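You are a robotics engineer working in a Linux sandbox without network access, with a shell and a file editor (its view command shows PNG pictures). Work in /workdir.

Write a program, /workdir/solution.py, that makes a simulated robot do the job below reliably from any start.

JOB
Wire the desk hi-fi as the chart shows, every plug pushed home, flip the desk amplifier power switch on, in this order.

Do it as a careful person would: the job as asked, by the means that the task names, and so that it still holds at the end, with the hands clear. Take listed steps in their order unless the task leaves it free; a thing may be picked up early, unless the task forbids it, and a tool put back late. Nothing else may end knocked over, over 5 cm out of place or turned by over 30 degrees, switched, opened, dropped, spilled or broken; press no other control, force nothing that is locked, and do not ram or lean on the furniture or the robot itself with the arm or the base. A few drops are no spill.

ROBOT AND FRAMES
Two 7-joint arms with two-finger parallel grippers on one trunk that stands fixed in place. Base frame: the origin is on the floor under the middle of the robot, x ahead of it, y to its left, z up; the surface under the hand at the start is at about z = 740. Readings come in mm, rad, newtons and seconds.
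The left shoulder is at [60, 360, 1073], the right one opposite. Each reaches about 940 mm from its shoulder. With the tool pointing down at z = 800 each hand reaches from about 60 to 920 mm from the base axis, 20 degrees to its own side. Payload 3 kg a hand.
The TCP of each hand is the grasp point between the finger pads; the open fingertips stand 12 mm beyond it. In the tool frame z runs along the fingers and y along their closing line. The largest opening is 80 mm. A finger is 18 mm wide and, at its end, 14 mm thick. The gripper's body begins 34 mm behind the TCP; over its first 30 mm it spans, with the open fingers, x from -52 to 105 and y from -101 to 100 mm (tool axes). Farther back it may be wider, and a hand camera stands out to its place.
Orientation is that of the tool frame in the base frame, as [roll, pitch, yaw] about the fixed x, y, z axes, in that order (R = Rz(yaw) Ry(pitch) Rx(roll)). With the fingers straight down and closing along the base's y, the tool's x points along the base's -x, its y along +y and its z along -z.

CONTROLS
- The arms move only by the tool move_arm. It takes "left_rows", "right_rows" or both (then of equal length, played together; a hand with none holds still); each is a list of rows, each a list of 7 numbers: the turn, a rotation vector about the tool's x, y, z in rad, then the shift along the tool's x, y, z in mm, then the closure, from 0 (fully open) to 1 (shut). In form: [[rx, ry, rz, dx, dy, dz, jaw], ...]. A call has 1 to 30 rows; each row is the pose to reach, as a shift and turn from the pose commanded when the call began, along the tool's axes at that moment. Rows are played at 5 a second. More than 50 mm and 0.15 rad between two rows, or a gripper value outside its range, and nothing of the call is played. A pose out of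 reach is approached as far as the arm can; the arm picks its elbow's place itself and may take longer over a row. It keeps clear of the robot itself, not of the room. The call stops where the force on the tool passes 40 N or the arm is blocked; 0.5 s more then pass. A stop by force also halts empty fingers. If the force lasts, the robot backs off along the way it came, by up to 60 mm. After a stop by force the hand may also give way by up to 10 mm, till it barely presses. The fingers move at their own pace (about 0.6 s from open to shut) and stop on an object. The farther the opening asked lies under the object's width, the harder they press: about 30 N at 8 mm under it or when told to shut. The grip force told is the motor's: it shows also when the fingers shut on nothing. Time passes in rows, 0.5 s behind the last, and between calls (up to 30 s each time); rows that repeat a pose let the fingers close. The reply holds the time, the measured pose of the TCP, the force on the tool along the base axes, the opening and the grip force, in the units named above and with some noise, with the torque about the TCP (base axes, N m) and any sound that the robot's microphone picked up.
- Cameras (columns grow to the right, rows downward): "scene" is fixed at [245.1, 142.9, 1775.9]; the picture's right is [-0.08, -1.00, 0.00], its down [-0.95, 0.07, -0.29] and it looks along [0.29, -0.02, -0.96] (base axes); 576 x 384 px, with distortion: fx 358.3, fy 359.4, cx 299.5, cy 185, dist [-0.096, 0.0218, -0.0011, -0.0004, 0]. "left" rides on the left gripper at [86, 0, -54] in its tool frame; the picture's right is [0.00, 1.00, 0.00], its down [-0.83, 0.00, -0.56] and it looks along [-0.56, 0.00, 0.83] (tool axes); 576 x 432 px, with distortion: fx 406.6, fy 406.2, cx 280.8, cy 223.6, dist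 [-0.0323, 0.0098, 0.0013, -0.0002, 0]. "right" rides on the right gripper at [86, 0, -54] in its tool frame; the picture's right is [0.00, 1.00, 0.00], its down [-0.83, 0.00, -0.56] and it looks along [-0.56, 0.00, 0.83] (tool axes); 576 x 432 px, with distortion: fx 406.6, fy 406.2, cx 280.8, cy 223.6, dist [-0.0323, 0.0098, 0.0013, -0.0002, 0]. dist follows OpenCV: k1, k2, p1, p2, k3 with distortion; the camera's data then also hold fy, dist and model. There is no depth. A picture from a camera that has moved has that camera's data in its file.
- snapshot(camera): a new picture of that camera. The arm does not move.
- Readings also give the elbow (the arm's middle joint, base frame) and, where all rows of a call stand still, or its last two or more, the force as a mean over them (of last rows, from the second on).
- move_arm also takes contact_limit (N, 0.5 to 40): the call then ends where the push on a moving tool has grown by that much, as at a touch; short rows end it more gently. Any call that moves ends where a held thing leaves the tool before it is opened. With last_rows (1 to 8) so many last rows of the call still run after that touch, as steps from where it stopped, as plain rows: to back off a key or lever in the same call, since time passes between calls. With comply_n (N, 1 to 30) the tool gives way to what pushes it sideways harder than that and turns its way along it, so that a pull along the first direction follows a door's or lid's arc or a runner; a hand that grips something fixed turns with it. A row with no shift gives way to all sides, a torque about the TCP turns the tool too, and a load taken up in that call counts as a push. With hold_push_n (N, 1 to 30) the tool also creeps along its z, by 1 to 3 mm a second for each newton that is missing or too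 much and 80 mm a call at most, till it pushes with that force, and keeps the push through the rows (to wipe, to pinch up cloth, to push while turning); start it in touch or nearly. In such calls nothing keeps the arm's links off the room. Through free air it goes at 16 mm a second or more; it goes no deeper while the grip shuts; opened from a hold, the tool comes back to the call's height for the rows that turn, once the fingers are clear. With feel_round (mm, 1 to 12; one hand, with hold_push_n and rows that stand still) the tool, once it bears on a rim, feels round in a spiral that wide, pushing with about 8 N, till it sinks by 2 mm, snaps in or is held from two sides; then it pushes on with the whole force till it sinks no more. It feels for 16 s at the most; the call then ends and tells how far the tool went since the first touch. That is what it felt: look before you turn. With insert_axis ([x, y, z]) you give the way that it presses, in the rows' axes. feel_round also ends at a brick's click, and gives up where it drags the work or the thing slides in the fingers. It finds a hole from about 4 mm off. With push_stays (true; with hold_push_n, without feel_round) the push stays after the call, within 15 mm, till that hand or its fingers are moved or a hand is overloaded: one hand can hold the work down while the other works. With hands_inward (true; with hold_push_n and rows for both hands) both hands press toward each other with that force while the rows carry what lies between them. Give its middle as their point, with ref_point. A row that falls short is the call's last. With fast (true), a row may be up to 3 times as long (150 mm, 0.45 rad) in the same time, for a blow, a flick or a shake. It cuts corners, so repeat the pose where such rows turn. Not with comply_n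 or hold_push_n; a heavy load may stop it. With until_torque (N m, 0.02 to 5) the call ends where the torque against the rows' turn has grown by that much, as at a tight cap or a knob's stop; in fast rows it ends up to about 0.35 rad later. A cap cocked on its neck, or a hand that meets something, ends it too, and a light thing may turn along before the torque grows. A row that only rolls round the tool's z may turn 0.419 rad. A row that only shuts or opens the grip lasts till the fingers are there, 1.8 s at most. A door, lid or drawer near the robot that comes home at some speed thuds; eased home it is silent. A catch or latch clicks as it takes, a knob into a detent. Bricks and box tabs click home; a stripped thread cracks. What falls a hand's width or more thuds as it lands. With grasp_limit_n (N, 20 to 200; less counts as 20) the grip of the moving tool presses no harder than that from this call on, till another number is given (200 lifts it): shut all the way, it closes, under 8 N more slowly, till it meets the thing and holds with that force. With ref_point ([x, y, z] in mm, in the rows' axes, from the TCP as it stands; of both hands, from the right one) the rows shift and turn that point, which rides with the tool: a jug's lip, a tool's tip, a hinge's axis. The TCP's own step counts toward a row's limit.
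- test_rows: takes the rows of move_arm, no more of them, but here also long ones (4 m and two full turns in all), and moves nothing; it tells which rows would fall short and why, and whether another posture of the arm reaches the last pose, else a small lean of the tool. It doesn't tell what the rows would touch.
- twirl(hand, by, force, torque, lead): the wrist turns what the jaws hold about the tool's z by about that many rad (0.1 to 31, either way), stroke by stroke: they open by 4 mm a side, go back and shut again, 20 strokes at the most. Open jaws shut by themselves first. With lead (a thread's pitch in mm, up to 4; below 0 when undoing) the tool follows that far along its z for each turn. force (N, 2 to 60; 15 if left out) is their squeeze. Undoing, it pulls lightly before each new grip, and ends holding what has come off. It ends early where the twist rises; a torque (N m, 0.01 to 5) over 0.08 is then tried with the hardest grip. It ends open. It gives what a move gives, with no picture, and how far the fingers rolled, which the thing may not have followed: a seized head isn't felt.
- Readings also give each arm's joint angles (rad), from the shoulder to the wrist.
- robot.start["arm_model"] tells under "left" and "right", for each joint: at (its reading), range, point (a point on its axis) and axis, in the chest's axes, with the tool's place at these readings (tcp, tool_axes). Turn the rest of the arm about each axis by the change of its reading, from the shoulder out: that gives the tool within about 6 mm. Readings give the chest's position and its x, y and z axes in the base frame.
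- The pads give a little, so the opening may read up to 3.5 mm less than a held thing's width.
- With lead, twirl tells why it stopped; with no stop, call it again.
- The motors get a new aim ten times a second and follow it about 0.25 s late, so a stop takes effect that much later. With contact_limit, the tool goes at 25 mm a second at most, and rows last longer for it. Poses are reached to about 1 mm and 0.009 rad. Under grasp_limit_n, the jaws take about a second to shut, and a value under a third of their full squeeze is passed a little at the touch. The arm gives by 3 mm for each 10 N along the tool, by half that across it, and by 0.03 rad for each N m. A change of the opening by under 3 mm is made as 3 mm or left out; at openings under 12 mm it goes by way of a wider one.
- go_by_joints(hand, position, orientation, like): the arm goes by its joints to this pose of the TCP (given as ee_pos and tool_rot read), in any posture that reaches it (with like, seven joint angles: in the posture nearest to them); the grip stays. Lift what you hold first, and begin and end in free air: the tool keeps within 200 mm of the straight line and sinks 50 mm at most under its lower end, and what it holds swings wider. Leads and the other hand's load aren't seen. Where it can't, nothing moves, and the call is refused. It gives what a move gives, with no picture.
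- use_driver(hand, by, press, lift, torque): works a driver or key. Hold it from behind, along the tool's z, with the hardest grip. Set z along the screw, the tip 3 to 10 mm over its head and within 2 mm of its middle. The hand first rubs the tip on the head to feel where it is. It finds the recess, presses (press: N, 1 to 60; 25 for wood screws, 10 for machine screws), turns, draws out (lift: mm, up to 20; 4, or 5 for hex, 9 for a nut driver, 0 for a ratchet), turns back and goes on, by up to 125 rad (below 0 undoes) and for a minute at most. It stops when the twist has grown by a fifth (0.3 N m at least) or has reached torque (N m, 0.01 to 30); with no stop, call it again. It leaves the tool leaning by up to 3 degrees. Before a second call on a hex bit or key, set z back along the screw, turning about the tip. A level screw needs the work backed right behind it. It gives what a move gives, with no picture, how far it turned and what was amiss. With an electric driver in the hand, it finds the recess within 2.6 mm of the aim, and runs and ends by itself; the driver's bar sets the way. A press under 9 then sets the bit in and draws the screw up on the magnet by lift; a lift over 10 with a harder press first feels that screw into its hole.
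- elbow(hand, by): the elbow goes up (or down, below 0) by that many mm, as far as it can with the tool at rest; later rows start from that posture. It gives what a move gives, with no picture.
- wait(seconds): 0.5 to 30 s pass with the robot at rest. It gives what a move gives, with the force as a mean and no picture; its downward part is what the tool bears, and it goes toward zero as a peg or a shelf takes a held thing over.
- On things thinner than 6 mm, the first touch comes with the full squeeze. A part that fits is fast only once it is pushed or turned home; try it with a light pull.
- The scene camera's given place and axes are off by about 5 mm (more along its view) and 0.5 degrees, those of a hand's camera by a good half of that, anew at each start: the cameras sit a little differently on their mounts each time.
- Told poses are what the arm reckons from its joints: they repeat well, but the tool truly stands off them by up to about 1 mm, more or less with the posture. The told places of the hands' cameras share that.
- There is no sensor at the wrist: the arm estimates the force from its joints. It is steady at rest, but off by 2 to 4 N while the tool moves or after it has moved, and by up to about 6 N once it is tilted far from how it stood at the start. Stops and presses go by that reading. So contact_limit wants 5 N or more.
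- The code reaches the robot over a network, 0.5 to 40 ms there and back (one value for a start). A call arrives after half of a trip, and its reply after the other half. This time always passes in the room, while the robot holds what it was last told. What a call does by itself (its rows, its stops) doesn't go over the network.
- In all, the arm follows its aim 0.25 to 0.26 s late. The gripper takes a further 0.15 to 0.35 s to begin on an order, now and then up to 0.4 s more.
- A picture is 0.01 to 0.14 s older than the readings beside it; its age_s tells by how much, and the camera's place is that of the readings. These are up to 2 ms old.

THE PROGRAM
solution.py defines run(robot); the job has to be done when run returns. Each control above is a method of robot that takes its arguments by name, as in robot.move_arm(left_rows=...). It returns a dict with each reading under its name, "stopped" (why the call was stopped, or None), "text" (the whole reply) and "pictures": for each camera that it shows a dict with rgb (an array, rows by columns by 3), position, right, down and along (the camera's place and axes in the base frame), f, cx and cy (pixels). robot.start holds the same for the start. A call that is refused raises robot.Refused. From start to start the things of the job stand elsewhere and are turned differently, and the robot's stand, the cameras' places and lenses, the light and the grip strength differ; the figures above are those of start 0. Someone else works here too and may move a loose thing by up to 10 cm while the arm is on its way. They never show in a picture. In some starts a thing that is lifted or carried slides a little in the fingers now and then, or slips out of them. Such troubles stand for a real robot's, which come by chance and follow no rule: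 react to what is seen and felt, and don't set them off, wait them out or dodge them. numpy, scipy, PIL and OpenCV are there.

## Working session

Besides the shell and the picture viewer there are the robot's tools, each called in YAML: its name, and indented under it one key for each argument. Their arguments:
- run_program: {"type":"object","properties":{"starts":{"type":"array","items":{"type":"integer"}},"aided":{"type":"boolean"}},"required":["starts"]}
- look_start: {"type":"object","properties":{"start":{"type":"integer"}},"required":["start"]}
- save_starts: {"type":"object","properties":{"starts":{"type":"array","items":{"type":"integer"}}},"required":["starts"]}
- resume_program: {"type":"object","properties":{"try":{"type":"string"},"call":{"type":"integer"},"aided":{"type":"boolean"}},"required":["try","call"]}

Start 0 reads:
time: 0.0
left_ee_pos: [586.0, 261.1, 1082.7]
left_tool_rot: [-3.142, 0.0, 3.141]
left_ft_force: [0.0, 0.0, 0.0]
left_wrist_torque: [0.0, 0.0, 0.0]
left_opening: 80.0
left_grasp_force: 0.1
left_joint angles: [0.141, -0.045, 0.044, 2.093, 0.002, 1.094, 0.183]
left_elbow: [127.0, 347.0, 1392.1]
right_ee_pos: [521.9, -180.2, 1148.1]
right_tool_rot: [-3.142, 0.0, 3.141]
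right_ft_force: [0.0, 0.0, 0.0]
right_wrist_torque: [0.0, 0.0, 0.0]
right_opening: 80.0
right_grasp_force: 0.0
right_joint angles: [0.255, -0.202, 0.108, 2.096, 0.023, 1.248, 0.353]
right_elbow: [73.9, -347.1, 1399.0]
chest position: [-0.1, -0.1, 1073.1]
chest axes: [[1.0, 0.0, 0.0], [0.0, 1.0, 0.0], [0.0, 0.0, 1.0]]
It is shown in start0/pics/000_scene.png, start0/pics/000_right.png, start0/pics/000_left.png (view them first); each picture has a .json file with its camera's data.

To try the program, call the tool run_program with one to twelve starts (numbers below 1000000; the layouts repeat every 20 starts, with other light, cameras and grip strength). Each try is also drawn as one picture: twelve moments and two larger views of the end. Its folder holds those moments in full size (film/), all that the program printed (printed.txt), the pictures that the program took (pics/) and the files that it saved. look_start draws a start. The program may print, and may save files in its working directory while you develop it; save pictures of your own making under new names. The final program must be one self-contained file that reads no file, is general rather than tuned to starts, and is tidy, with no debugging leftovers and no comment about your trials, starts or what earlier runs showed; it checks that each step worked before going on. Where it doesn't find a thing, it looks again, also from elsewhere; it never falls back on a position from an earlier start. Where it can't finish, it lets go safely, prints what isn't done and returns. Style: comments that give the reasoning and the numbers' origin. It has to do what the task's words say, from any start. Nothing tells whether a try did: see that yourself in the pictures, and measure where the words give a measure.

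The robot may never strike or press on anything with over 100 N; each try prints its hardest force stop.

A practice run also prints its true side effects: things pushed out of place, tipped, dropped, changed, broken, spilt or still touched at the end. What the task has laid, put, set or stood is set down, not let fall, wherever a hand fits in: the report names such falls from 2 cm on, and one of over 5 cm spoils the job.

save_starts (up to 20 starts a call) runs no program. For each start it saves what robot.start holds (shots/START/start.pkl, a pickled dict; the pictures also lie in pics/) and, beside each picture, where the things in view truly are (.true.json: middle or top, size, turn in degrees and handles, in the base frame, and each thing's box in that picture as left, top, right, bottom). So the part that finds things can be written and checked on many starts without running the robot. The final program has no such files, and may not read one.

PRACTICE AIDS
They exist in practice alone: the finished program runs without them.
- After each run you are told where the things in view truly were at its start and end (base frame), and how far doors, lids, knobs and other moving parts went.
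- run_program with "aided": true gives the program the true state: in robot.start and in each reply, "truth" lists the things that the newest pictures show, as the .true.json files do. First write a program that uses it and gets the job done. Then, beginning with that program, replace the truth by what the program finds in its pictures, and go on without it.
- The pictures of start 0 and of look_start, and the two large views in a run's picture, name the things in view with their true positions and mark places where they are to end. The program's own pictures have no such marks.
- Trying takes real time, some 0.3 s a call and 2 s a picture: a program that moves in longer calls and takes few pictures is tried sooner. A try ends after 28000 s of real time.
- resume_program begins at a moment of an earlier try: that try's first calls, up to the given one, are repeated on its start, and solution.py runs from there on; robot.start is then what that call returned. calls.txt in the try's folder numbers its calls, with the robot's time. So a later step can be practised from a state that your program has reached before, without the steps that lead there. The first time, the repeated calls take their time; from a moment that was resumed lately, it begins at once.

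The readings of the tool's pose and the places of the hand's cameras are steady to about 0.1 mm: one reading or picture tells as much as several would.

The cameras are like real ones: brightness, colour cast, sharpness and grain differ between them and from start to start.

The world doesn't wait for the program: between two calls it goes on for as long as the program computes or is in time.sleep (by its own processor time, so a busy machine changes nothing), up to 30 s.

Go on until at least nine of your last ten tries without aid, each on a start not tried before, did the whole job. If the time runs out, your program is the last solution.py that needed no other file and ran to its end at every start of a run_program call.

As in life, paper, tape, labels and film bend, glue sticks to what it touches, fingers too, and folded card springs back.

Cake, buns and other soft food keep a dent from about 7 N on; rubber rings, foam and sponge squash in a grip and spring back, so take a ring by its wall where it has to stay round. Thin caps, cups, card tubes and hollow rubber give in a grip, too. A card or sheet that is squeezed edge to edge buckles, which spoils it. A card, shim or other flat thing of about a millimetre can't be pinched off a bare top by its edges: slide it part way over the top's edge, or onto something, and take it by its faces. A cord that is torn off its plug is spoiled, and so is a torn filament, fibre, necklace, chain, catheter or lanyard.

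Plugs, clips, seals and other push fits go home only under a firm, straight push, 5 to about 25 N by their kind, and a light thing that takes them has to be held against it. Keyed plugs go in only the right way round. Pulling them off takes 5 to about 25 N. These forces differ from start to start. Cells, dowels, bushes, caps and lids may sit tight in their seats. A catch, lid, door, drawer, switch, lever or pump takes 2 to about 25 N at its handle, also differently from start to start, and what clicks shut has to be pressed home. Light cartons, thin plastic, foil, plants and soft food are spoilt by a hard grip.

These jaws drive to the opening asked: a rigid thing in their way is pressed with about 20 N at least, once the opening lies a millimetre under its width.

```bash
cd /workdir; ls -laR . | head -50; for f in start0/pics/*.json; do echo $f; cat $f; echo; done; nproc; free -g; python3 -V
```

```text
.:
total 16
drwxr-xr-x  4 agent agent 4096 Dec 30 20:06 .
drwxr-xr-x 22 root  root  4096 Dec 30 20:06 ..
drwxr-xr-x  2 agent agent 4096 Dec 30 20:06 pics
drwxr-xr-x  3 agent agent 4096 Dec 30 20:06 start0

./pics:
total 8
drwxr-xr-x 2 agent agent 4096 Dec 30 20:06 .
drwxr-xr-x 4 agent agent 4096 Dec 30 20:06 ..

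./start0:
total 12
drwxr-xr-x 3 agent agent 4096 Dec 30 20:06 .
drwxr-xr-x 4 agent agent 4096 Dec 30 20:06 ..
drwxr-xr-x 2 agent agent 4096 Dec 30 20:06 pics

./start0/pics:
total 924
drwxr-xr-x 2 agent agent   4096 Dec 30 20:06 .
drwxr-xr-x 3 agent agent   4096 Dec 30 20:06 ..
-rw-r--r-- 1 agent agent    273 Jan  1  1970 000_left.json
-rw-r--r-- 1 agent agent 283296 Jan  1  1970 000_left.png
-rw-r--r-- 1 agent agent    274 Jan  1  1970 000_right.json
-rw-r--r-- 1 agent agent 331906 Jan  1  1970 000_right.png
-rw-r--r-- 1 agent agent    274 Jan  1  1970 000_scene.json
-rw-r--r-- 1 agent agent 301195 Jan  1  1970 000_scene.png
start0/pics/000_left.json
{"position": [500.5, 261.4, 1136.1], "right": [-0.0002, 1.0, -0.0016], "down": [0.8267, 0.001, 0.5627], "along": [0.5627, -0.0012, -0.8267], "f": 406.6, "cx": 280.8, "cy": 223.6, "fy": 406.2, "dist": [-0.0323, 0.0098, 0.0013, -0.0002, 0], "model": "radial", "age_s": 0.036}
start0/pics/000_right.json
{"position": [435.1, -180.1, 1202.5], "right": [-0.001, 1.0, -0.0017], "down": [0.8268, 0.0017, 0.5626], "along": [0.5626, -0.0008, -0.8268], "f": 406.6, "cx": 280.8, "cy": 223.6, "fy": 406.2, "dist": [-0.0323, 0.0098, 0.0013, -0.0002, 0], "model": "radial", "age_s": 0.034}
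start0/pics/000_scene.json
{"position": [245.1, 142.9, 1775.9], "right": [-0.0753, -0.9972, 0.0], "down": [-0.9528, 0.072, -0.295], "along": [0.2941, -0.0222, -0.9555], "f": 358.3, "cx": 299.5, "cy": 185.0, "fy": 359.4, "dist": [-0.096, 0.0218, -0.0011, -0.0004, 0], "model": "radial", "age_s": 0.033}
2
               total        used        free      shared  buff/cache   available
Mem:               3           0           3           0           0           3
Swap:              0           0           0
Python 3.13.15
```

View /workdir/start0/pics/000_scene.png

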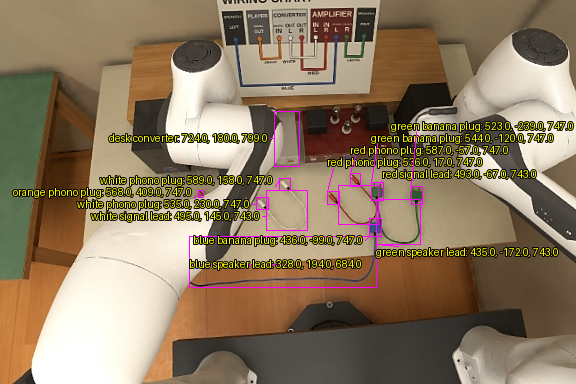

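View /workdir/start0/pics/000_right.png

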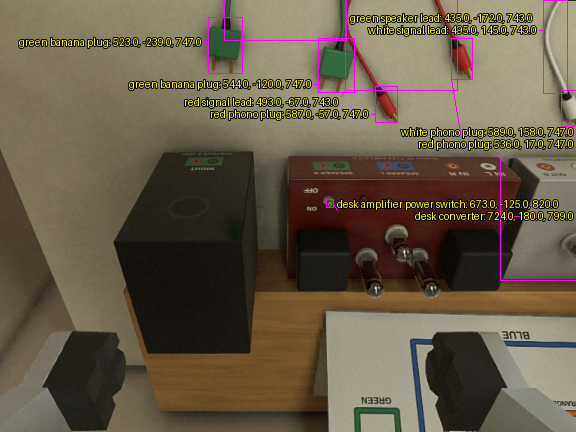

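View /workdir/start0/pics/000_left.png

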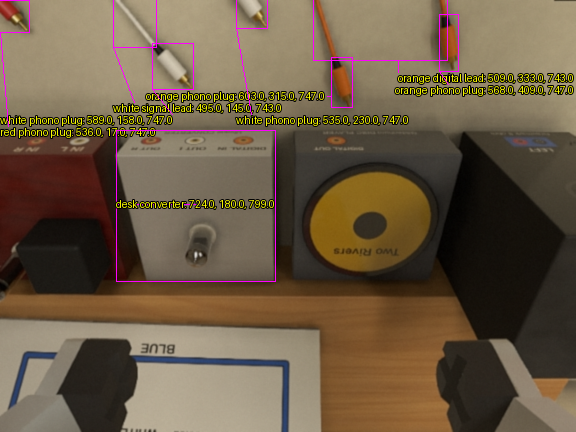

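save_starts:
  starts: [0,1,2,3,4,5,6,7,8,9,10,11,12,13,14,15,16,17,18,19]

```text
shots/0: start.pkl, pics/000_scene.true.json, pics/000_right.true.json, pics/000_left.true.json
shots/1: start.pkl, pics/000_scene.true.json, pics/000_right.true.json, pics/000_left.true.json
shots/2: start.pkl, pics/000_scene.true.json, pics/000_right.true.json, pics/000_left.true.json
shots/3: start.pkl, pics/000_scene.true.json, pics/000_right.true.json, pics/000_left.true.json
shots/4: start.pkl, pics/000_scene.true.json, pics/000_right.true.json, pics/000_left.true.json
shots/5: start.pkl, pics/000_scene.true.json, pics/000_right.true.json, pics/000_left.true.json
shots/6: start.pkl, pics/000_scene.true.json, pics/000_right.true.json, pics/000_left.true.json
shots/7: start.pkl, pics/000_scene.true.json, pics/000_right.true.json, pics/000_left.true.json
shots/8: start.pkl, pics/000_scene.true.json, pics/000_right.true.json, pics/000_left.true.json
shots/9: start.pkl, pics/000_scene.true.json, pics/000_right.true.json, pics/000_left.true.json
shots/10: start.pkl, pics/000_scene.true.json, pics/000_right.true.json, pics/000_left.true.json
shots/11: start.pkl, pics/000_scene.true.json, pics/000_right.true.json, pics/000_left.true.json
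shots/12: start.pkl, pics/000_scene.true.json, pics/000_right.true.json, pics/000_left.true.json
shots/13: start.pkl, pics/000_scene.true.json, pics/000_right.true.json, pics/000_left.true.json
shots/14: start.pkl, pics/000_scene.true.json, pics/000_right.true.json, pics/000_left.true.json
shots/15: start.pkl, pics/000_scene.true.json, pics/000_right.true.json, pics/000_left.true.json
shots/16: start.pkl, pics/000_scene.true.json, pics/000_right.true.json, pics/000_left.true.json
shots/17: start.pkl, pics/000_scene.true.json, pics/000_right.true.json, pics/000_left.true.json
shots/18: start.pkl, pics/000_scene.true.json, pics/000_right.true.json, pics/000_left.true.json
shots/19: start.pkl, pics/000_scene.true.json, pics/000_right.true.json, pics/000_left.true.json
```

look_start:
  start: 1

```text
time: 0.0
left_ee_pos: [484.7, 276.6, 1167.8]
left_tool_rot: [3.141, -0.003, 3.14]
left_ft_force: [0.0, 0.0, 0.0]
left_wrist_torque: [0.0, 0.0, 0.0]
left_opening: 80.0
left_grasp_force: 0.0
left_joint angles: [0.065, -0.401, 0.11, 2.234, 0.044, 1.309, 0.152]
left_elbow: [11.9, 353.9, 1396.0]
right_ee_pos: [555.7, -88.3, 1122.7]
right_tool_rot: [-3.141, 0.0, 3.141]
right_ft_force: [0.0, 0.0, 0.0]
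right_wrist_torque: [0.0, 0.0, 0.0]
right_opening: 80.0
right_grasp_force: 0.0
right_joint angles: [0.768, 0.021, -0.269, 1.909, 0.007, 1.211, 0.496]
right_elbow: [137.1, -315.8, 1386.8]
chest position: [-0.0, 0.1, 1073.1]
chest axes: [[1.0, 0.0, 0.0], [0.0, 1.0, 0.0], [0.0, 0.0, 1.0]]
pictures: runs/002_start1/pics/000_scene.png, runs/002_start1/pics/000_right.png, runs/002_start1/pics/000_left.png
```

```bash
cd /workdir; ls -R shots/0 runs; for f in shots/0/pics/*.true.json; do echo $f; cat $f; echo; done; python3 -c "
import pickle
d=pickle.load(open('shots/0/start.pkl','rb'))
for k,v in d.items():
    if k=='pictures':
        for c,p in v.items(): print(c,{a:(b if a!='rgb' else b.shape) for a,b in p.items()})
    else: print(k,repr(v))
"; pip list 2>/dev/null
```

```text
runs:
002_start1

runs/002_start1:
pics

runs/002_start1/pics:
000_left.json
000_left.png
000_right.json
000_right.png
000_scene.json
000_scene.png

shots/0:
pics
start.pkl

shots/0/pics:
000_left.json
000_left.png
000_left.true.json
000_right.json
000_right.png
000_right.true.json
000_scene.json
000_scene.png
000_scene.true.json
shots/0/pics/000_left.true.json
{"time_s": 0.0, "things": [{"name": "orange digital lead", "centre": [509.0, 333.0, 743.0], "corners": [[471.0, 358.0, 742.0], [497.0, 289.0, 742.0], [582.0, 307.0, 747.0], [547.0, 401.0, 747.0]], "top_z": 747.0, "box": [313, -3, 447, 60]}, {"name": "orange phono plug", "centre": [568.0, 409.0, 747.0], "size": [14.0, 14.0, 49.0], "yaw": -69.0, "tilt": 90, "foot_top_z": [740.0, 754.0], "box": [439, 14, 458, 71]}, {"name": "orange phono plug", "centre": [603.0, 315.0, 747.0], "size": [14.0, 14.0, 49.0], "yaw": -69.0, "tilt": 90, "foot_top_z": [740.0, 754.0], "box": [331, 57, 352, 107]}, {"name": "white signal lead", "centre": [495.0, 145.0,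 743.0], "corners": [[451.0, 151.0, 742.0], [490.0, 101.0, 742.0], [571.0, 144.0, 747.0], [517.0, 216.0, 747.0]], "top_z": 747.0, "box": [113, -2, 156, 47]}, {"name": "white phono plug", "centre": [535.0, 230.0, 747.0], "size": [14.0, 14.0, 49.0], "yaw": -53.0, "tilt": 90, "foot_top_z": [740.0, 754.0], "box": [236, -3, 267, 28]}, {"name": "white phono plug", "centre": [589.0, 158.0, 747.0], "size": [14.0, 14.0, 49.0], "yaw": -53.0, "tilt": 90, "foot_top_z": [740.0, 754.0], "box": [152, 43, 193, 89]}, {"name": "red signal lead", "centre": [493.0, -67.0, 743.0], "corners": [[450.0, -59.0, 742.0], [486.0, -111.0, 742.0], [568.0, -70.0, 747.0], [517.0, 4.0, 747.0]], "top_z": 747.0}, {"name": "red phono plug", "centre": [536.0, 17.0, 747.0], "size": [14.0, 14.0, 49.0], "yaw": -55.0, "tilt": 90, "foot_top_z": [740.0, 754.0], "box": [-12, 0, 29, 32]}, {"name": "red phono plug", "centre": [587.0, -57.0, 747.0], "size": [14.0, 14.0, 49.0], "yaw": -55.0, "tilt": 90, "foot_top_z": [740.0, 754.0]}, {"name": "blue speaker lead", "centre": [328.0, 194.0, 684.0], "corners": [[299.0, -61.0, 715.0], [411.0, -95.0, 748.0], [446.0, 464.0, 747.0], [324.0, 450.0, 732.0]], "top_z": 749.0}, {"name": "blue banana plug", "centre": [436.0, -99.0, 747.0], "size": [32.0, 14.0, 54.0], "yaw": -98.0, "tilt": 88, "foot_top_z": [739.0, 755.0]}, {"name": "green speaker lead", "centre": [435.0, -172.0, 743.0], "corners": [[394.0, -219.0, 743.0], [499.0, -234.0, 747.0], [519.0, -116.0, 747.0], [402.0, -131.0, 743.0]], "top_z": 747.0}, {"name": "green banana plug", "centre": [544.0, -120.0, 747.0], "size": [32.0, 14.0, 54.0], "yaw": -100.0, "tilt": 90, "foot_top_z": [740.0, 754.0]}, {"name": "green banana plug", "centre": [523.0, -239.0, 747.0], "size": [32.0, 14.0, 54.0], "yaw": -100.0, "tilt": 90, "foot_top_z":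 [740.0, 754.0]}, {"name": "desk amplifier power switch", "centre": [673.0, -125.0, 820.0], "handles": [[671.0, -125.0, 824.0]], "moves": "turns", "axis": [0.0, 1.0, 0.0], "pivot": [676.0, -125.0, 810.0], "now": -0.0, "shut_open": [0.0, 36.0]}, {"name": "desk converter", "centre": [724.0, 180.0, 799.0], "size": [140.0, 150.0, 118.0], "yaw": -90.0, "tilt": 0, "foot_top_z": [740.0, 858.0], "box": [116, 130, 275, 281]}]}
shots/0/pics/000_right.true.json
{"time_s": 0.0, "things": [{"name": "orange digital lead", "centre": [509.0, 333.0, 743.0], "corners": [[471.0, 358.0, 742.0], [497.0, 289.0, 742.0], [582.0, 307.0, 747.0], [547.0, 401.0, 747.0]], "top_z": 747.0}, {"name": "orange phono plug", "centre": [568.0, 409.0, 747.0], "size": [14.0, 14.0, 49.0], "yaw": -69.0, "tilt": 90, "foot_top_z": [740.0, 754.0]}, {"name": "orange phono plug", "centre": [603.0, 315.0, 747.0], "size": [14.0, 14.0, 49.0], "yaw": -69.0, "tilt": 90, "foot_top_z": [740.0, 754.0]}, {"name": "white signal lead", "centre": [495.0, 145.0, 743.0], "corners": [[451.0, 151.0, 742.0], [490.0, 101.0, 742.0], [571.0, 144.0, 747.0], [517.0, 216.0, 747.0]], "top_z": 747.0, "box": [543, 0, 567, 93]}, {"name": "white phono plug", "centre": [535.0, 230.0, 747.0], "size": [14.0, 14.0, 49.0], "yaw": -53.0, "tilt": 90, "foot_top_z": [740.0, 754.0]}, {"name": "white phono plug", "centre": [589.0, 158.0, 747.0], "size": [14.0, 14.0, 49.0], "yaw": -53.0, "tilt": 90, "foot_top_z": [740.0, 754.0], "box": [561, 90, 579, 126]}, {"name": "red signal lead", "centre": [493.0, -67.0, 743.0], "corners": [[450.0, -59.0, 742.0], [486.0, -111.0, 742.0], [568.0, -70.0, 747.0], [517.0, 4.0, 747.0]], "top_z": 747.0, "box": [345, -2, 457, 90]}, {"name": "red phono plug", "centre": [536.0, 17.0, 747.0], "size": [14.0, 14.0, 49.0], "yaw":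 -55.0, "tilt": 90, "foot_top_z": [740.0, 754.0], "box": [451, 38, 472, 79]}, {"name": "red phono plug", "centre": [587.0, -57.0, 747.0], "size": [14.0, 14.0, 49.0], "yaw": -55.0, "tilt": 90, "foot_top_z": [740.0, 754.0], "box": [375, 86, 397, 122]}, {"name": "blue speaker lead", "centre": [328.0, 194.0, 684.0], "corners": [[299.0, -61.0, 715.0], [411.0, -95.0, 748.0], [446.0, 464.0, 747.0], [324.0, 450.0, 732.0]], "top_z": 749.0}, {"name": "blue banana plug", "centre": [436.0, -99.0, 747.0], "size": [32.0, 14.0, 54.0], "yaw": -98.0, "tilt": 88, "foot_top_z": [739.0, 755.0]}, {"name": "green speaker lead", "centre": [435.0, -172.0, 743.0], "corners": [[394.0, -219.0, 743.0], [499.0, -234.0, 747.0], [519.0, -116.0, 747.0], [402.0, -131.0, 743.0]], "top_z": 747.0, "box": [224, -3, 346, 40]}, {"name": "green banana plug", "centre": [544.0, -120.0, 747.0], "size": [32.0, 14.0, 54.0], "yaw": -100.0, "tilt": 90, "foot_top_z": [740.0, 754.0], "box": [318, 38, 354, 92]}, {"name": "green banana plug", "centre": [523.0, -239.0, 747.0], "size": [32.0, 14.0, 54.0], "yaw": -100.0, "tilt": 90, "foot_top_z": [740.0, 754.0], "box": [208, 17, 242, 73]}, {"name": "desk amplifier power switch", "centre": [673.0, -125.0, 820.0], "handles": [[671.0, -125.0, 824.0]], "moves": "turns", "axis": [0.0, 1.0, 0.0], "pivot": [676.0, -125.0, 810.0], "now": -0.0, "shut_open": [0.0, 36.0], "box": [326, 199, 333, 207]}, {"name": "desk converter", "centre": [724.0, 180.0, 799.0], "size": [140.0, 150.0, 118.0], "yaw": -90.0, "tilt": 0, "foot_top_z": [740.0, 858.0], "box": [500, 157, 579, 280]}]}
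shots/0/pics/000_scene.true.json
{"time_s": 0.0, "things": [{"name": "orange digital lead", "centre": [509.0, 333.0, 743.0], "corners": [[471.0, 358.0, 742.0], [497.0, 289.0, 742.0], [582.0, 307.0, 747.0], [547.0, 401.0, 747.0]], "top_z": 747.0}, {"name": "orange phono plug", "centre": [568.0, 409.0, 747.0], "size": [14.0, 14.0, 49.0], "yaw": -69.0, "tilt": 90, "foot_top_z": [740.0, 754.0], "box": [198, 190, 203, 197]}, {"name": "orange phono plug", "centre": [603.0, 315.0, 747.0], "size": [14.0, 14.0, 49.0], "yaw": -69.0, "tilt": 90, "foot_top_z": [740.0, 754.0]}, {"name": "white signal lead", "centre": [495.0, 145.0, 743.0], "corners": [[451.0, 151.0, 742.0], [490.0, 101.0, 742.0], [571.0, 144.0, 747.0], [517.0, 216.0, 747.0]], "top_z": 747.0, "box": [266, 190, 307, 230]}, {"name": "white phono plug", "centre": [535.0, 230.0, 747.0], "size": [14.0, 14.0, 49.0], "yaw": -53.0, "tilt": 90, "foot_top_z": [740.0, 754.0], "box": [256, 197, 268, 209]}, {"name": "white phono plug", "centre": [589.0, 158.0, 747.0], "size": [14.0, 14.0, 49.0], "yaw": -53.0, "tilt": 90, "foot_top_z": [740.0, 754.0], "box": [279, 178, 290, 190]}, {"name": "red signal lead", "centre": [493.0, -67.0, 743.0], "corners": [[450.0, -59.0, 742.0], [486.0, -111.0, 742.0], [568.0, -70.0, 747.0], [517.0, 4.0, 747.0]], "top_z": 747.0, "box": [338, 185, 378, 224]}, {"name": "red phono plug", "centre": [536.0, 17.0, 747.0], "size": [14.0, 14.0, 49.0], "yaw": -55.0, "tilt": 90, "foot_top_z": [740.0, 754.0], "box": [327, 191, 339, 204]}, {"name": "red phono plug", "centre": [587.0, -57.0, 747.0], "size": [14.0, 14.0, 49.0], "yaw": -55.0, "tilt": 90, "foot_top_z": [740.0, 754.0], "box": [350, 173, 360, 186]}, {"name": "blue speaker lead", "centre": [328.0, 194.0, 684.0], "corners": [[299.0, -61.0, 715.0], [411.0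, -95.0, 748.0], [446.0, 464.0, 747.0], [324.0, 450.0, 732.0]], "top_z": 749.0, "box": [189, 236, 376, 287]}, {"name": "blue banana plug", "centre": [436.0, -99.0, 747.0], "size": [32.0, 14.0, 54.0], "yaw": -98.0, "tilt": 88, "foot_top_z": [739.0, 755.0], "box": [369, 218, 381, 236]}, {"name": "green speaker lead", "centre": [435.0, -172.0, 743.0], "corners": [[394.0, -219.0, 743.0], [499.0, -234.0, 747.0], [519.0, -116.0, 747.0], [402.0, -131.0, 743.0]], "top_z": 747.0, "box": [376, 199, 420, 244]}, {"name": "green banana plug", "centre": [544.0, -120.0, 747.0], "size": [32.0, 14.0, 54.0], "yaw": -100.0, "tilt": 90, "foot_top_z": [740.0, 754.0], "box": [371, 182, 383, 200]}, {"name": "green banana plug", "centre": [523.0, -239.0, 747.0], "size": [32.0, 14.0, 54.0], "yaw": -100.0, "tilt": 90, "foot_top_z": [740.0, 754.0], "box": [411, 186, 422, 204]}, {"name": "desk amplifier power switch", "centre": [673.0, -125.0, 820.0], "handles": [[671.0, -125.0, 824.0]], "moves": "turns", "axis": [0.0, 1.0, 0.0], "pivot": [676.0, -125.0, 810.0], "now": -0.0, "shut_open": [0.0, 36.0]}, {"name": "desk converter", "centre": [724.0, 180.0, 799.0], "size": [140.0, 150.0, 118.0], "yaw": -90.0, "tilt": 0, "foot_top_z": [740.0, 858.0], "box": [274, 111, 299, 166]}]}
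stopped None
text 'time: 0.0\nleft_ee_pos: [586.0, 261.1, 1082.7]\nleft_tool_rot: [-3.142, 0.0, 3.141]\nleft_ft_force: [0.0, 0.0, 0.0]\nleft_wrist_torque: [0.0, 0.0, 0.0]\nleft_opening: 80.0\nleft_grasp_force: 0.1\nleft_joint angles: [0.141, -0.045, 0.044, 2.093, 0.002, 1.094, 0.183]\nleft_elbow: [127.0, 347.0, 1392.1]\nright_ee_pos: [521.9, -180.2, 1148.1]\nright_tool_rot: [-3.142, 0.0, 3.141]\nright_ft_force: [0.0, 0.0, 0.0]\nright_wrist_torque: [0.0, 0.0, 0.0]\nright_opening: 80.0\nright_grasp_force: 0.0\nright_joint angles: [0.255, -0.202, 0.108, 2.096, 0.023, 1.248, 0.353]\nright_elbow: [73.9, -347.1, 1399.0]\nchest position: [-0.1, -0.1, 1073.1]\nchest axes: [[1.0, 0.0, 0.0], [0.0, 1.0, 0.0], [0.0, 0.0, 1.0]]'
time 0.0
left_ee_pos [586.0, 261.1, 1082.7]
left_tool_rot [-3.142, 0.0, 3.141]
left_ft_force [0.0, 0.0, 0.0]
left_wrist_torque [0.0, 0.0, 0.0]
left_opening 80.0
left_grasp_force 0.1
left_joint angles [0.141, -0.045, 0.044, 2.093, 0.002, 1.094, 0.183]
left_elbow [127.0, 347.0, 1392.1]
right_ee_pos [521.9, -180.2, 1148.1]
right_tool_rot [-3.142, 0.0, 3.141]
right_ft_force [0.0, 0.0, 0.0]
right_wrist_torque [0.0, 0.0, 0.0]
right_opening 80.0
right_grasp_force 0.0
right_joint angles [0.255, -0.202, 0.108, 2.096, 0.023, 1.248, 0.353]
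right_elbow [73.9, -347.1, 1399.0]
chest position [-0.1, -0.1, 1073.1]
chest axes [[1.0, 0.0, 0.0], [0.0, 1.0, 0.0], [0.0, 0.0, 1.0]]
scene {'position': array([ 245.1,  142.9, 1775.9]), 'right': array([-0.0753, -0.9972,  0.    ]), 'down': array([-0.9528,  0.072 , -0.295 ]), 'along': array([ 0.2941, -0.0222, -0.9555]), 'f': 358.3, 'cx': 299.5, 'cy': 185.0, 'fy': 359.4, 'dist': array([-0.096 ,  0.0218, -0.0011, -0.0004,  0.    ]), 'model': 'radial', 'age_s': 0.033, 'rgb': (384, 576, 3)}
right {'position': array([ 435.1, -180.1, 1202.5]), 'right': array([-0.001 ,  1.    , -0.0017]), 'down': array([0.8268, 0.0017, 0.5626]), 'along': array([ 5.626e-01, -8.000e-04, -8.268e-01]), 'f': 406.6, 'cx': 280.8, 'cy': 223.6, 'fy': 406.2, 'dist': array([-0.0323,  0.0098,  0.0013, -0.0002,  0.    ]), 'model': 'radial', 'age_s': 0.034, 'rgb': (432, 576, 3)}
left {'position': array([ 500.5,  261.4, 1136.1]), 'right': array([-2.0e-04,  1.0e+00, -1.6e-03]), 'down': array([0.8267, 0.001 , 0.5627]), 'along': array([ 0.5627, -0.0012, -0.8267]), 'f': 406.6, 'cx': 280.8, 'cy': 223.6, 'fy': 406.2, 'dist': array([-0.0323,  0.0098,  0.0013, -0.0002,  0.    ]), 'model': 'radial', 'age_s': 0.036, 'rgb': (432, 576, 3)}
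arm_model {'left': {'at': [0.1412, -0.04555, 0.04416, 2.09248, 0.00192, 1.09467, 0.18413], 'range': [[-2.86234, 2.86234], [-1.72788, 1.72788], [-2.86234, 2.86234], [0.10472, 3.03687], [-2.86234, 2.86234], [-0.57596, 3.12414], [-3.64774, 2.07694]], 'point': [[60.0, 360.0, 0.0], [60.0, 360.0, 0.0], [45.8, 362.0, 315.7], [126.8, 346.8, 319.4], [499.4, 277.2, 216.7], [499.4, 277.2, 216.7], [585.9, 261.1, 109.7]], 'axis': [[0.0, 0.0, -1.0], [0.1407, 0.99, 0.0], [0.045, -0.0064, -0.999], [0.1843, 0.9829, 0.002], [-0.8737, 0.1629, 0.4584], [0.1834, 0.983, 0.0003], [0.0001, -0.0003, 1.0]], 'slides': [False, False, False, False, False, False, False], 'tcp': [585.9, 261.1, 9.7], 'tool_axes': [[-1.0, 0.0003, 0.0001], [0.0003, 1.0, 0.0003], [-0.0001, 0.0003, -1.0]]}, 'right': {'at': [0.25412, -0.20298, 0.10821, 2.09614, 0.02304, 1.24756, 0.35256], 'range': [[-2.86234, 2.86234], [-1.72788, 1.72788], [-2.86234, 2.86234], [0.10472, 3.03687], [-2.86234, 2.86234], [-0.57596, 3.12414], [-3.64774, 2.07694]], 'point': [[60.0, -360.0, 0.0], [60.0, -360.0, 0.0], [-1.7, -376.0, 309.5], [73.9, -347.2, 326.0], [439.5, -210.5, 282.2], [439.5, -210.5, 282.2], [522.0, -180.1, 175.2]], 'axis': [[0.0, 0.0, 1.0], [-0.2515, 0.9679, 0.0], [-0.1951, -0.0507, 0.9795], [-0.3524, 0.9356, -0.0218], [0.8897, 0.3277, -0.3178], [-0.3456, 0.9384, 0.0001], [-0.0002, 0.0, -1.0]], 'slides': [False, False, False, False, False, False, False], 'tcp': [522.0, -180.1, 75.2], 'tool_axes': [[-1.0, -0.0003, 0.0002], [-0.0003, 1.0, 0.0], [-0.0002, 0.0, -1.0]]}}
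```

View /workdir/runs/002_start1/pics/000_scene.png

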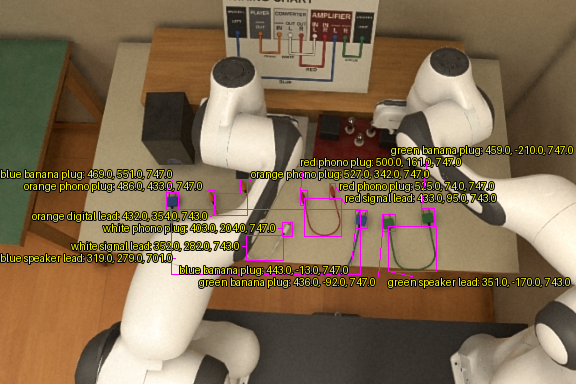

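```bash
cd /workdir; mkdir -p dev view; cat > dev/mont.py <<'E'
import sys, numpy as np
from PIL import Image, ImageDraw
def mont(files, cols, out, scale=1.0, labels=None):
    ims=[Image.open(f).convert('RGB') if isinstance(f,str) else Image.fromarray(f) for f in files]
    ims=[i.resize((int(i.width*scale),int(i.height*scale)),Image.LANCZOS) for i in ims]
    w=max(i.width for i in ims);h=max(i.height for i in ims)
    rows=(len(ims)+cols-1)//cols
    M=Image.new('RGB',(w*cols,h*rows))
    for k,i in enumerate(ims):
        M.paste(i,((k%cols)*w,(k//cols)*h))
        d=ImageDraw.Draw(M); d.text(((k%cols)*w+3,(k//cols)*h+3),str(labels[k] if labels else k),fill=(255,255,0))
    M.save(out)
if __name__=='__main__':
    mont(sys.argv[4:],int(sys.argv[2]),sys.argv[1],float(sys.argv[3]),[f.split('/')[-1] for f in sys.argv[4:]])
E
python3 -c "
import sys; sys.path.insert(0,'dev')
from mont import mont
mont([f'shots/{i}/pics/000_scene.png' for i in range(0,9)],3,'view/s_a.png',1.0,list(range(0,9)))
mont([f'shots/{i}/pics/000_scene.png' for i in range(9,20)],3,'view/s_b.png',1.0,list(range(9,20)))
"
python3 - <<'E'
import json,glob
for s in range(20):
    T={}
    for c in ['scene','left','right']:
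        for t in json.load(open(f'/workdir/shots/{s}/pics/000_{c}.true.json'))['things']:
            T[(t['name'],tuple(t['centre']))]=t
    print('start',s)
    o=[]
    for (n,c),t in T.items():
        if 'lead' in n: continue
        o.append(f"{n.split()[0] if 'plug' in n else n[-9:]} {[int(x) for x in c]} {t.get('yaw')}")
    print('  ','; '.join(o))
E
```

```text
start 0
   orange [568, 409, 747] -69.0; orange [603, 315, 747] -69.0; white [535, 230, 747] -53.0; white [589, 158, 747] -53.0; red [536, 17, 747] -55.0; red [587, -57, 747] -55.0; blue [436, -99, 747] -98.0; green [544, -120, 747] -100.0; green [523, -239, 747] -100.0; er switch [673, -125, 820] None; converter [724, 180, 799] -90.0
start 1
   orange [486, 433, 747] -66.0; orange [527, 342, 747] -66.0; white [446, 283, 747] -118.0; white [403, 204, 747] -118.0; red [500, 161, 747] -74.0; red [525, 74, 747] -74.0; blue [469, 551, 747] -84.0; blue [443, -13, 747] -101.0; green [436, -92, 747] -79.0; green [459, -210, 747] -79.0; er switch [603, -76, 820] None
start 2
   orange [661, 391, 747] -114.0; orange [621, 300, 747] -114.0; white [614, 221, 747] -90.0; white [614, 130, 747] -90.0; red [688, 68, 747] -97.0; red [677, -22, 747] -97.0; blue [674, 475, 747] -101.0; blue [568, -80, 747] -101.0; green [665, -110, 747] -101.0; green [641, -228, 747] -101.0; er switch [758, -128, 820] None
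start 3
   orange [585, 242, 747] -95.0; orange [576, 142, 747] -95.0; white [524, -6, 747] -79.0; white [548, -92, 747] -79.0; red [534, -55, 747] -110.0; red [499, -138, 747] -112.0; blue [575, 373, 747] -88.0; blue [594, -191, 747] -89.0; green [485, -264, 747] -85.0; green [496, -383, 747] -85.0; er switch [666, -273, 820] None
start 4
   orange [480, 282, 747] -79.0; orange [499, 184, 747] -79.0; white [449, 140, 747] -70.0; white [480, 56, 747] -70.0; red [447, -56, 747] -60.0; red [492, -134, 747] -60.0; blue [478, 353, 747] -88.0; blue [501, -211, 747] -88.0; green [500, -276, 747] -97.0; green [486, -395, 747] -97.0; er switch [623, -225, 820] None
start 5
   orange [484, 365, 747] -108.0; orange [453, 278, 747] -103.0; white [558, 275, 747] -82.0; white [570, 186, 747] -82.0; red [575, 46, 747] -116.0; red [536, -35, 747] -116.0; blue [522, 448, 747] -84.0; blue [487, -115, 747] -102.0; green [525, -171, 747] -84.0; green [538, -290, 747] -84.0; er switch [657, -123, 820] None
start 6
   orange [509, 234, 747] -56.0; orange [566, 151, 747] -55.0; white [625, 223, 747] -80.0; white [640, 134, 747] -80.0; red [637, 14, 747] -109.0; red [609, -72, 747] -108.0; blue [574, 415, 747] -93.0; blue [460, -156, 747] -121.0; green [623, -189, 747] -114.0; green [574, -299, 747] -114.0; er switch [717, -176, 820] None
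start 7
   orange [490, 185, 747] -82.0; orange [504, 86, 747] -82.0; white [589, 183, 747] -102.0; white [571, 95, 747] -101.0; red [572, -11, 747] -92.0; red [568, -101, 747] -92.0; blue [507, 407, 747] -84.0; blue [564, -155, 747] -84.0; green [512, -208, 747] -92.0; green [507, -328, 747] -92.0; er switch [673, -225, 820] None
start 8
   orange [514, 222, 747] -77.0; orange [536, 124, 747] -77.0; white [595, -10, 747] -115.0; white [556, -92, 747] -116.0; red [621, -55, 747] -90.0; red [622, -145, 747] -90.0; blue [529, 333, 747] -80.0; blue [549, -230, 747] -97.0; green [628, -250, 747] -86.0; green [636, -370, 747] -86.0; er switch [699, -272, 820] None
start 9
   orange [576, 387, 747] -104.0; orange [552, 290, 747] -104.0; white [618, 221, 747] -101.0; white [601, 132, 747] -101.0; red [646, 63, 747] -118.0; red [603, -16, 747] -118.0; blue [555, 479, 747] -81.0; blue [644, -79, 747] -89.0; green [625, -200, 747] -68.0; green [671, -311, 747] -67.0; er switch [773, -125, 820] None
start 10
   orange [495, 320, 747] -66.0; orange [536, 229, 747] -65.0; white [480, 122, 747] -106.0; white [456, 34, 747] -105.0; red [547, 22, 747] -64.0; red [586, -59, 747] -64.0; blue [583, 402, 747] -101.0; blue [477, -153, 747] -101.0; green [562, -214, 747] -94.0; green [553, -334, 747] -94.0; er switch [656, -231, 820] None
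start 11
   orange [490, 287, 747] -68.0; orange [528, 195, 747] -68.0; white [580, 144, 747] -88.0; white [582, 54, 747] -88.0; red [564, 105, 747] -83.0; red [573, 15, 747] -84.0; blue [576, 513, 747] -96.0; blue [519, -49, 747] -96.0; green [566, -139, 747] -117.0; green [511, -245, 747] -117.0; er switch [650, -127, 820] None
start 12
   orange [643, 306, 747] -93.0; orange [638, 206, 747] -93.0; white [596, 145, 747] -97.0; white [586, 56, 747] -97.0; red [706, 13, 747] -107.0; red [679, -73, 747] -107.0; blue [624, 368, 747] -91.0; blue [525, -191, 747] -107.0; green [690, -217, 747] -103.0; green [663, -334, 747] -103.0; er switch [773, -225, 820] None
start 13
   orange [635, 252, 747] -81.0; orange [650, 153, 747] -81.0; white [744, 86, 747] -100.0; white [729, -3, 747] -99.0; red [682, 32, 747] -90.0; red [681, -58, 747] -91.0; blue [623, 404, 747] -80.0; blue [720, -153, 747] -80.0; green [738, -218, 747] -99.0; green [718, -337, 747] -99.0; er switch [823, -183, 820] None
start 14
   orange [639, 408, 747] -96.0; orange [629, 309, 747] -96.0; white [664, 225, 747] -98.0; white [652, 136, 747] -98.0; red [613, 56, 747] -90.0; red [614, -34, 747] -90.0; blue [579, 474, 747] -79.0; blue [611, -89, 747] -96.0; green [616, -154, 747] -69.0; green [659, -266, 747] -69.0; er switch [751, -130, 820] None
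start 15
   orange [485, 200, 747] -58.0; white [566, 131, 747] -98.0; white [553, 42, 747] -98.0; red [575, -3, 747] -101.0; red [557, -92, 747] -101.0; blue [483, 435, 747] -87.0; blue [446, -128, 747] -100.0; green [522, -188, 747] -65.0; green [574, -296, 747] -65.0; er switch [652, -128, 820] None; k speaker [716, -254, 835] -98.0
start 16
   orange [519, 472, 747] -92.0; orange [516, 372, 747] -92.0; white [499, 307, 747] -65.0; white [538, 227, 747] -62.0; red [577, 178, 747] -108.0; red [549, 92, 747] -108.0; blue [569, 557, 747] -94.0; blue [528, -6, 747] -94.0; green [552, -127, 747] -104.0; green [524, -244, 747] -104.0; er switch [671, -73, 820] None
start 17
   orange [522, 319, 747] -77.0; orange [545, 222, 747] -77.0; white [579, 171, 747] -73.0; white [604, 85, 747] -73.0; red [574, 37, 747] -98.0; red [562, -52, 747] -98.0; blue [470, 404, 747] -75.0; blue [602, -148, 747] -82.0; green [602, -243, 747] -101.0; green [578, -361, 747] -101.0; er switch [723, -175, 820] None
start 18
   orange [686, 297, 747] -91.0; orange [685, 197, 747] -91.0; white [622, 241, 747] -94.0; white [617, 152, 747] -95.0; red [629, 90, 747] -102.0; red [610, 2, 747] -102.0; blue [590, 471, 747] -92.0; blue [487, -126, 747] -146.0; green [628, -166, 747] -86.0; green [636, -286, 747] -86.0; er switch [753, -132, 820] None
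start 19
   orange [576, 270, 747] -76.0; orange [600, 173, 747] -76.0; white [601, 119, 747] -93.0; white [596, 28, 747] -93.0; red [679, 45, 747] -102.0; red [660, -43, 747] -102.0; blue [607, 363, 747] -89.0; blue [533, -197, 747] -102.0; green [637, -262, 747] -124.0; green [570, -362, 747] -124.0; er switch [773, -225, 820] None
```

View /workdir/view/s_a.png

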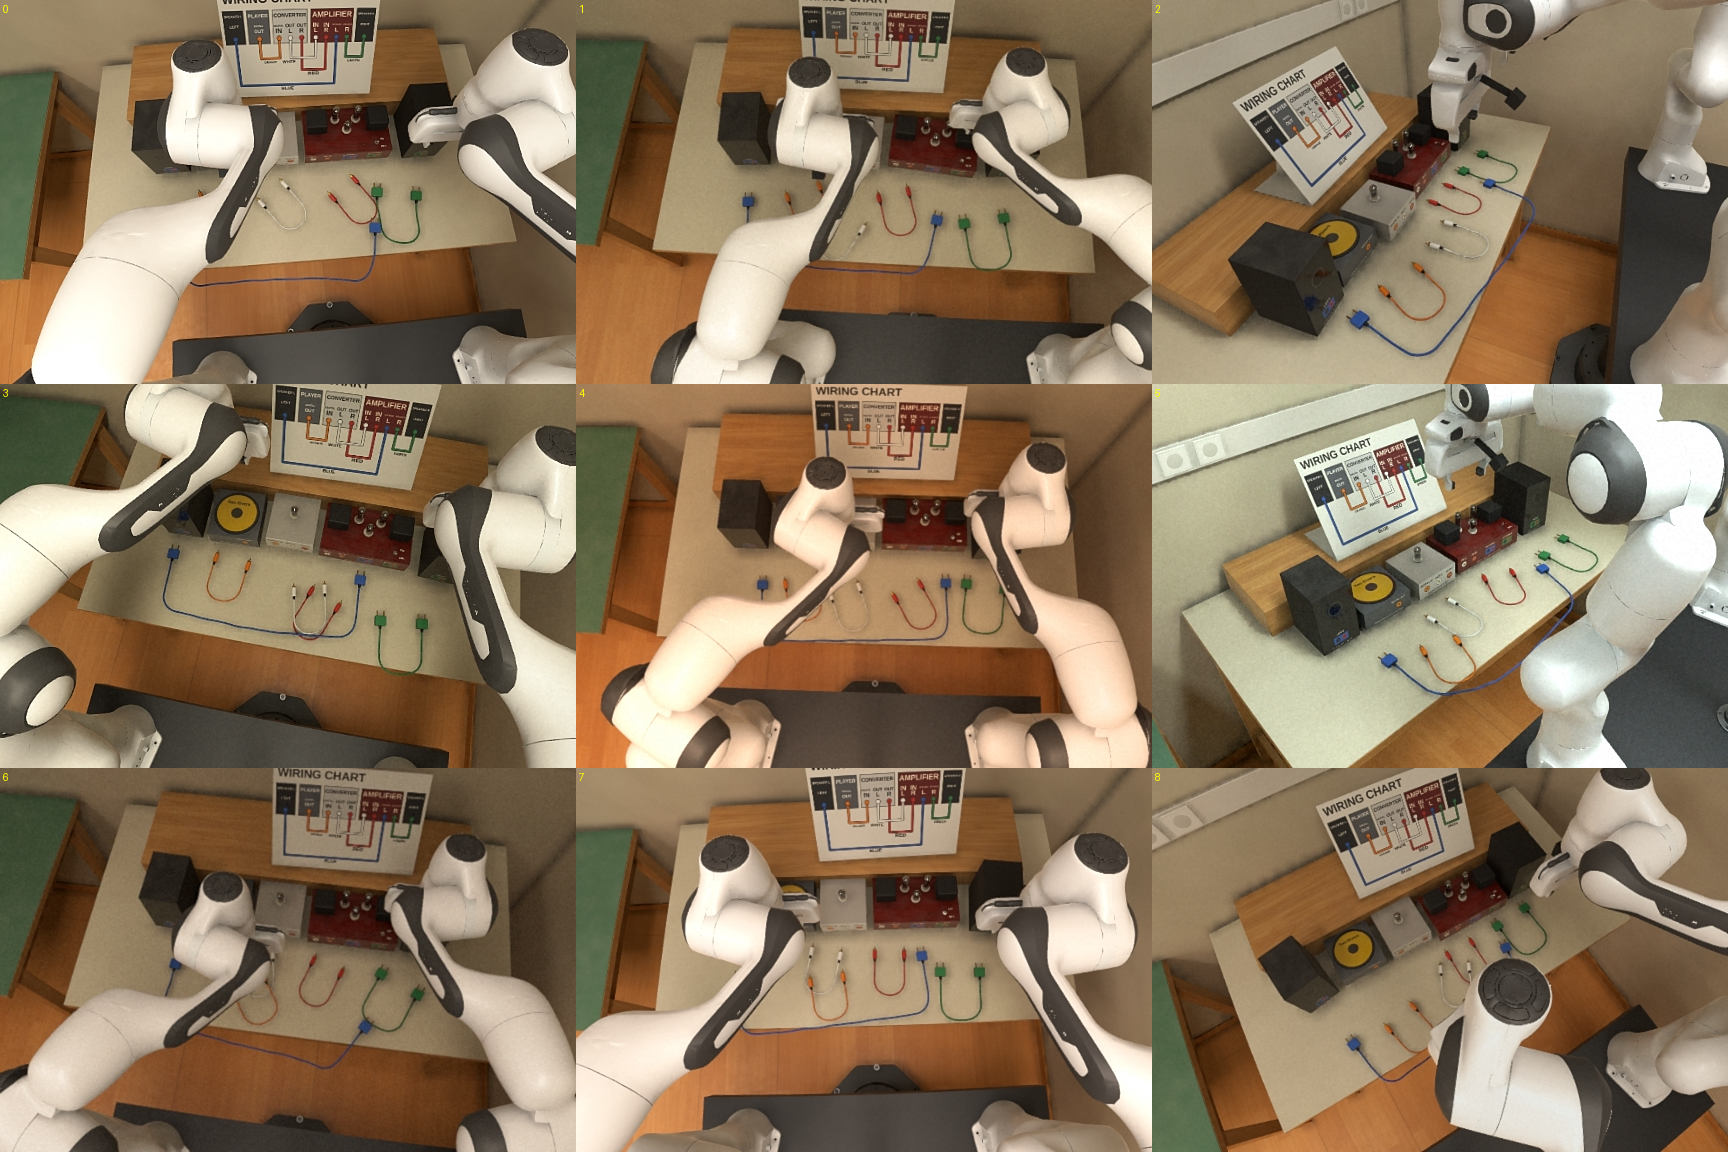

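View /workdir/view/s_b.png

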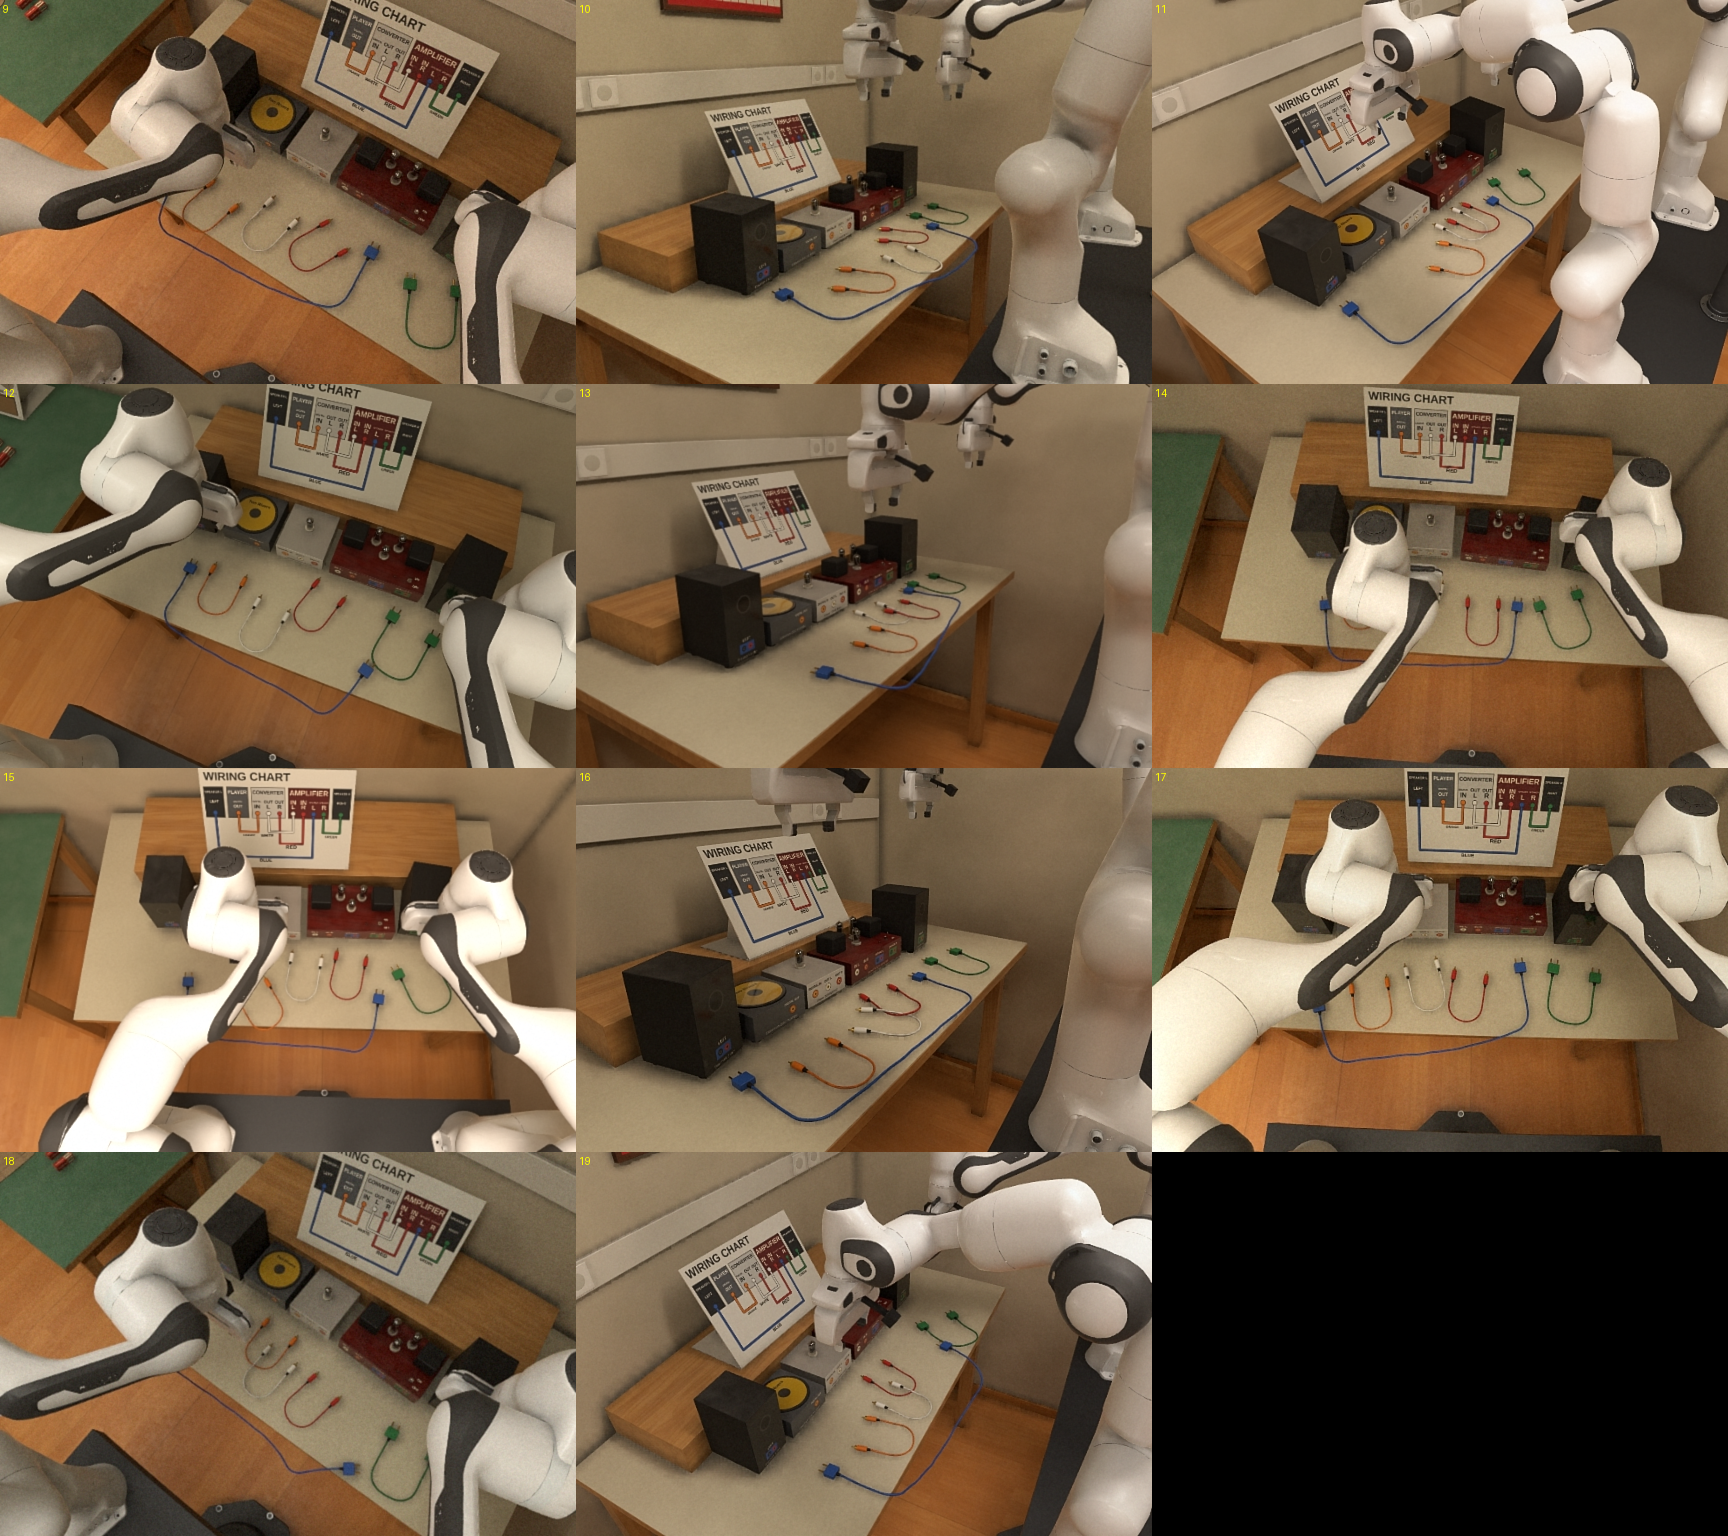

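```bash
cd /workdir; python3 -c "
import sys; sys.path.insert(0,'dev')
from mont import mont
from PIL import Image
import numpy as np
def cr(s,b,c='scene',k=4):
    i=Image.open(f'shots/{s}/pics/000_{c}.png').convert('RGB').crop(b); return np.array(i.resize((i.width*k,i.height*k),Image.BICUBIC))
mont([cr(14,(200,0,400,120)),cr(4,(220,0,420,120)),cr(16,(30,150,370,350),k=3),cr(5,(110,70,420,290),k=3)],2,'view/a.png')
"
```

```text
(no output)
```

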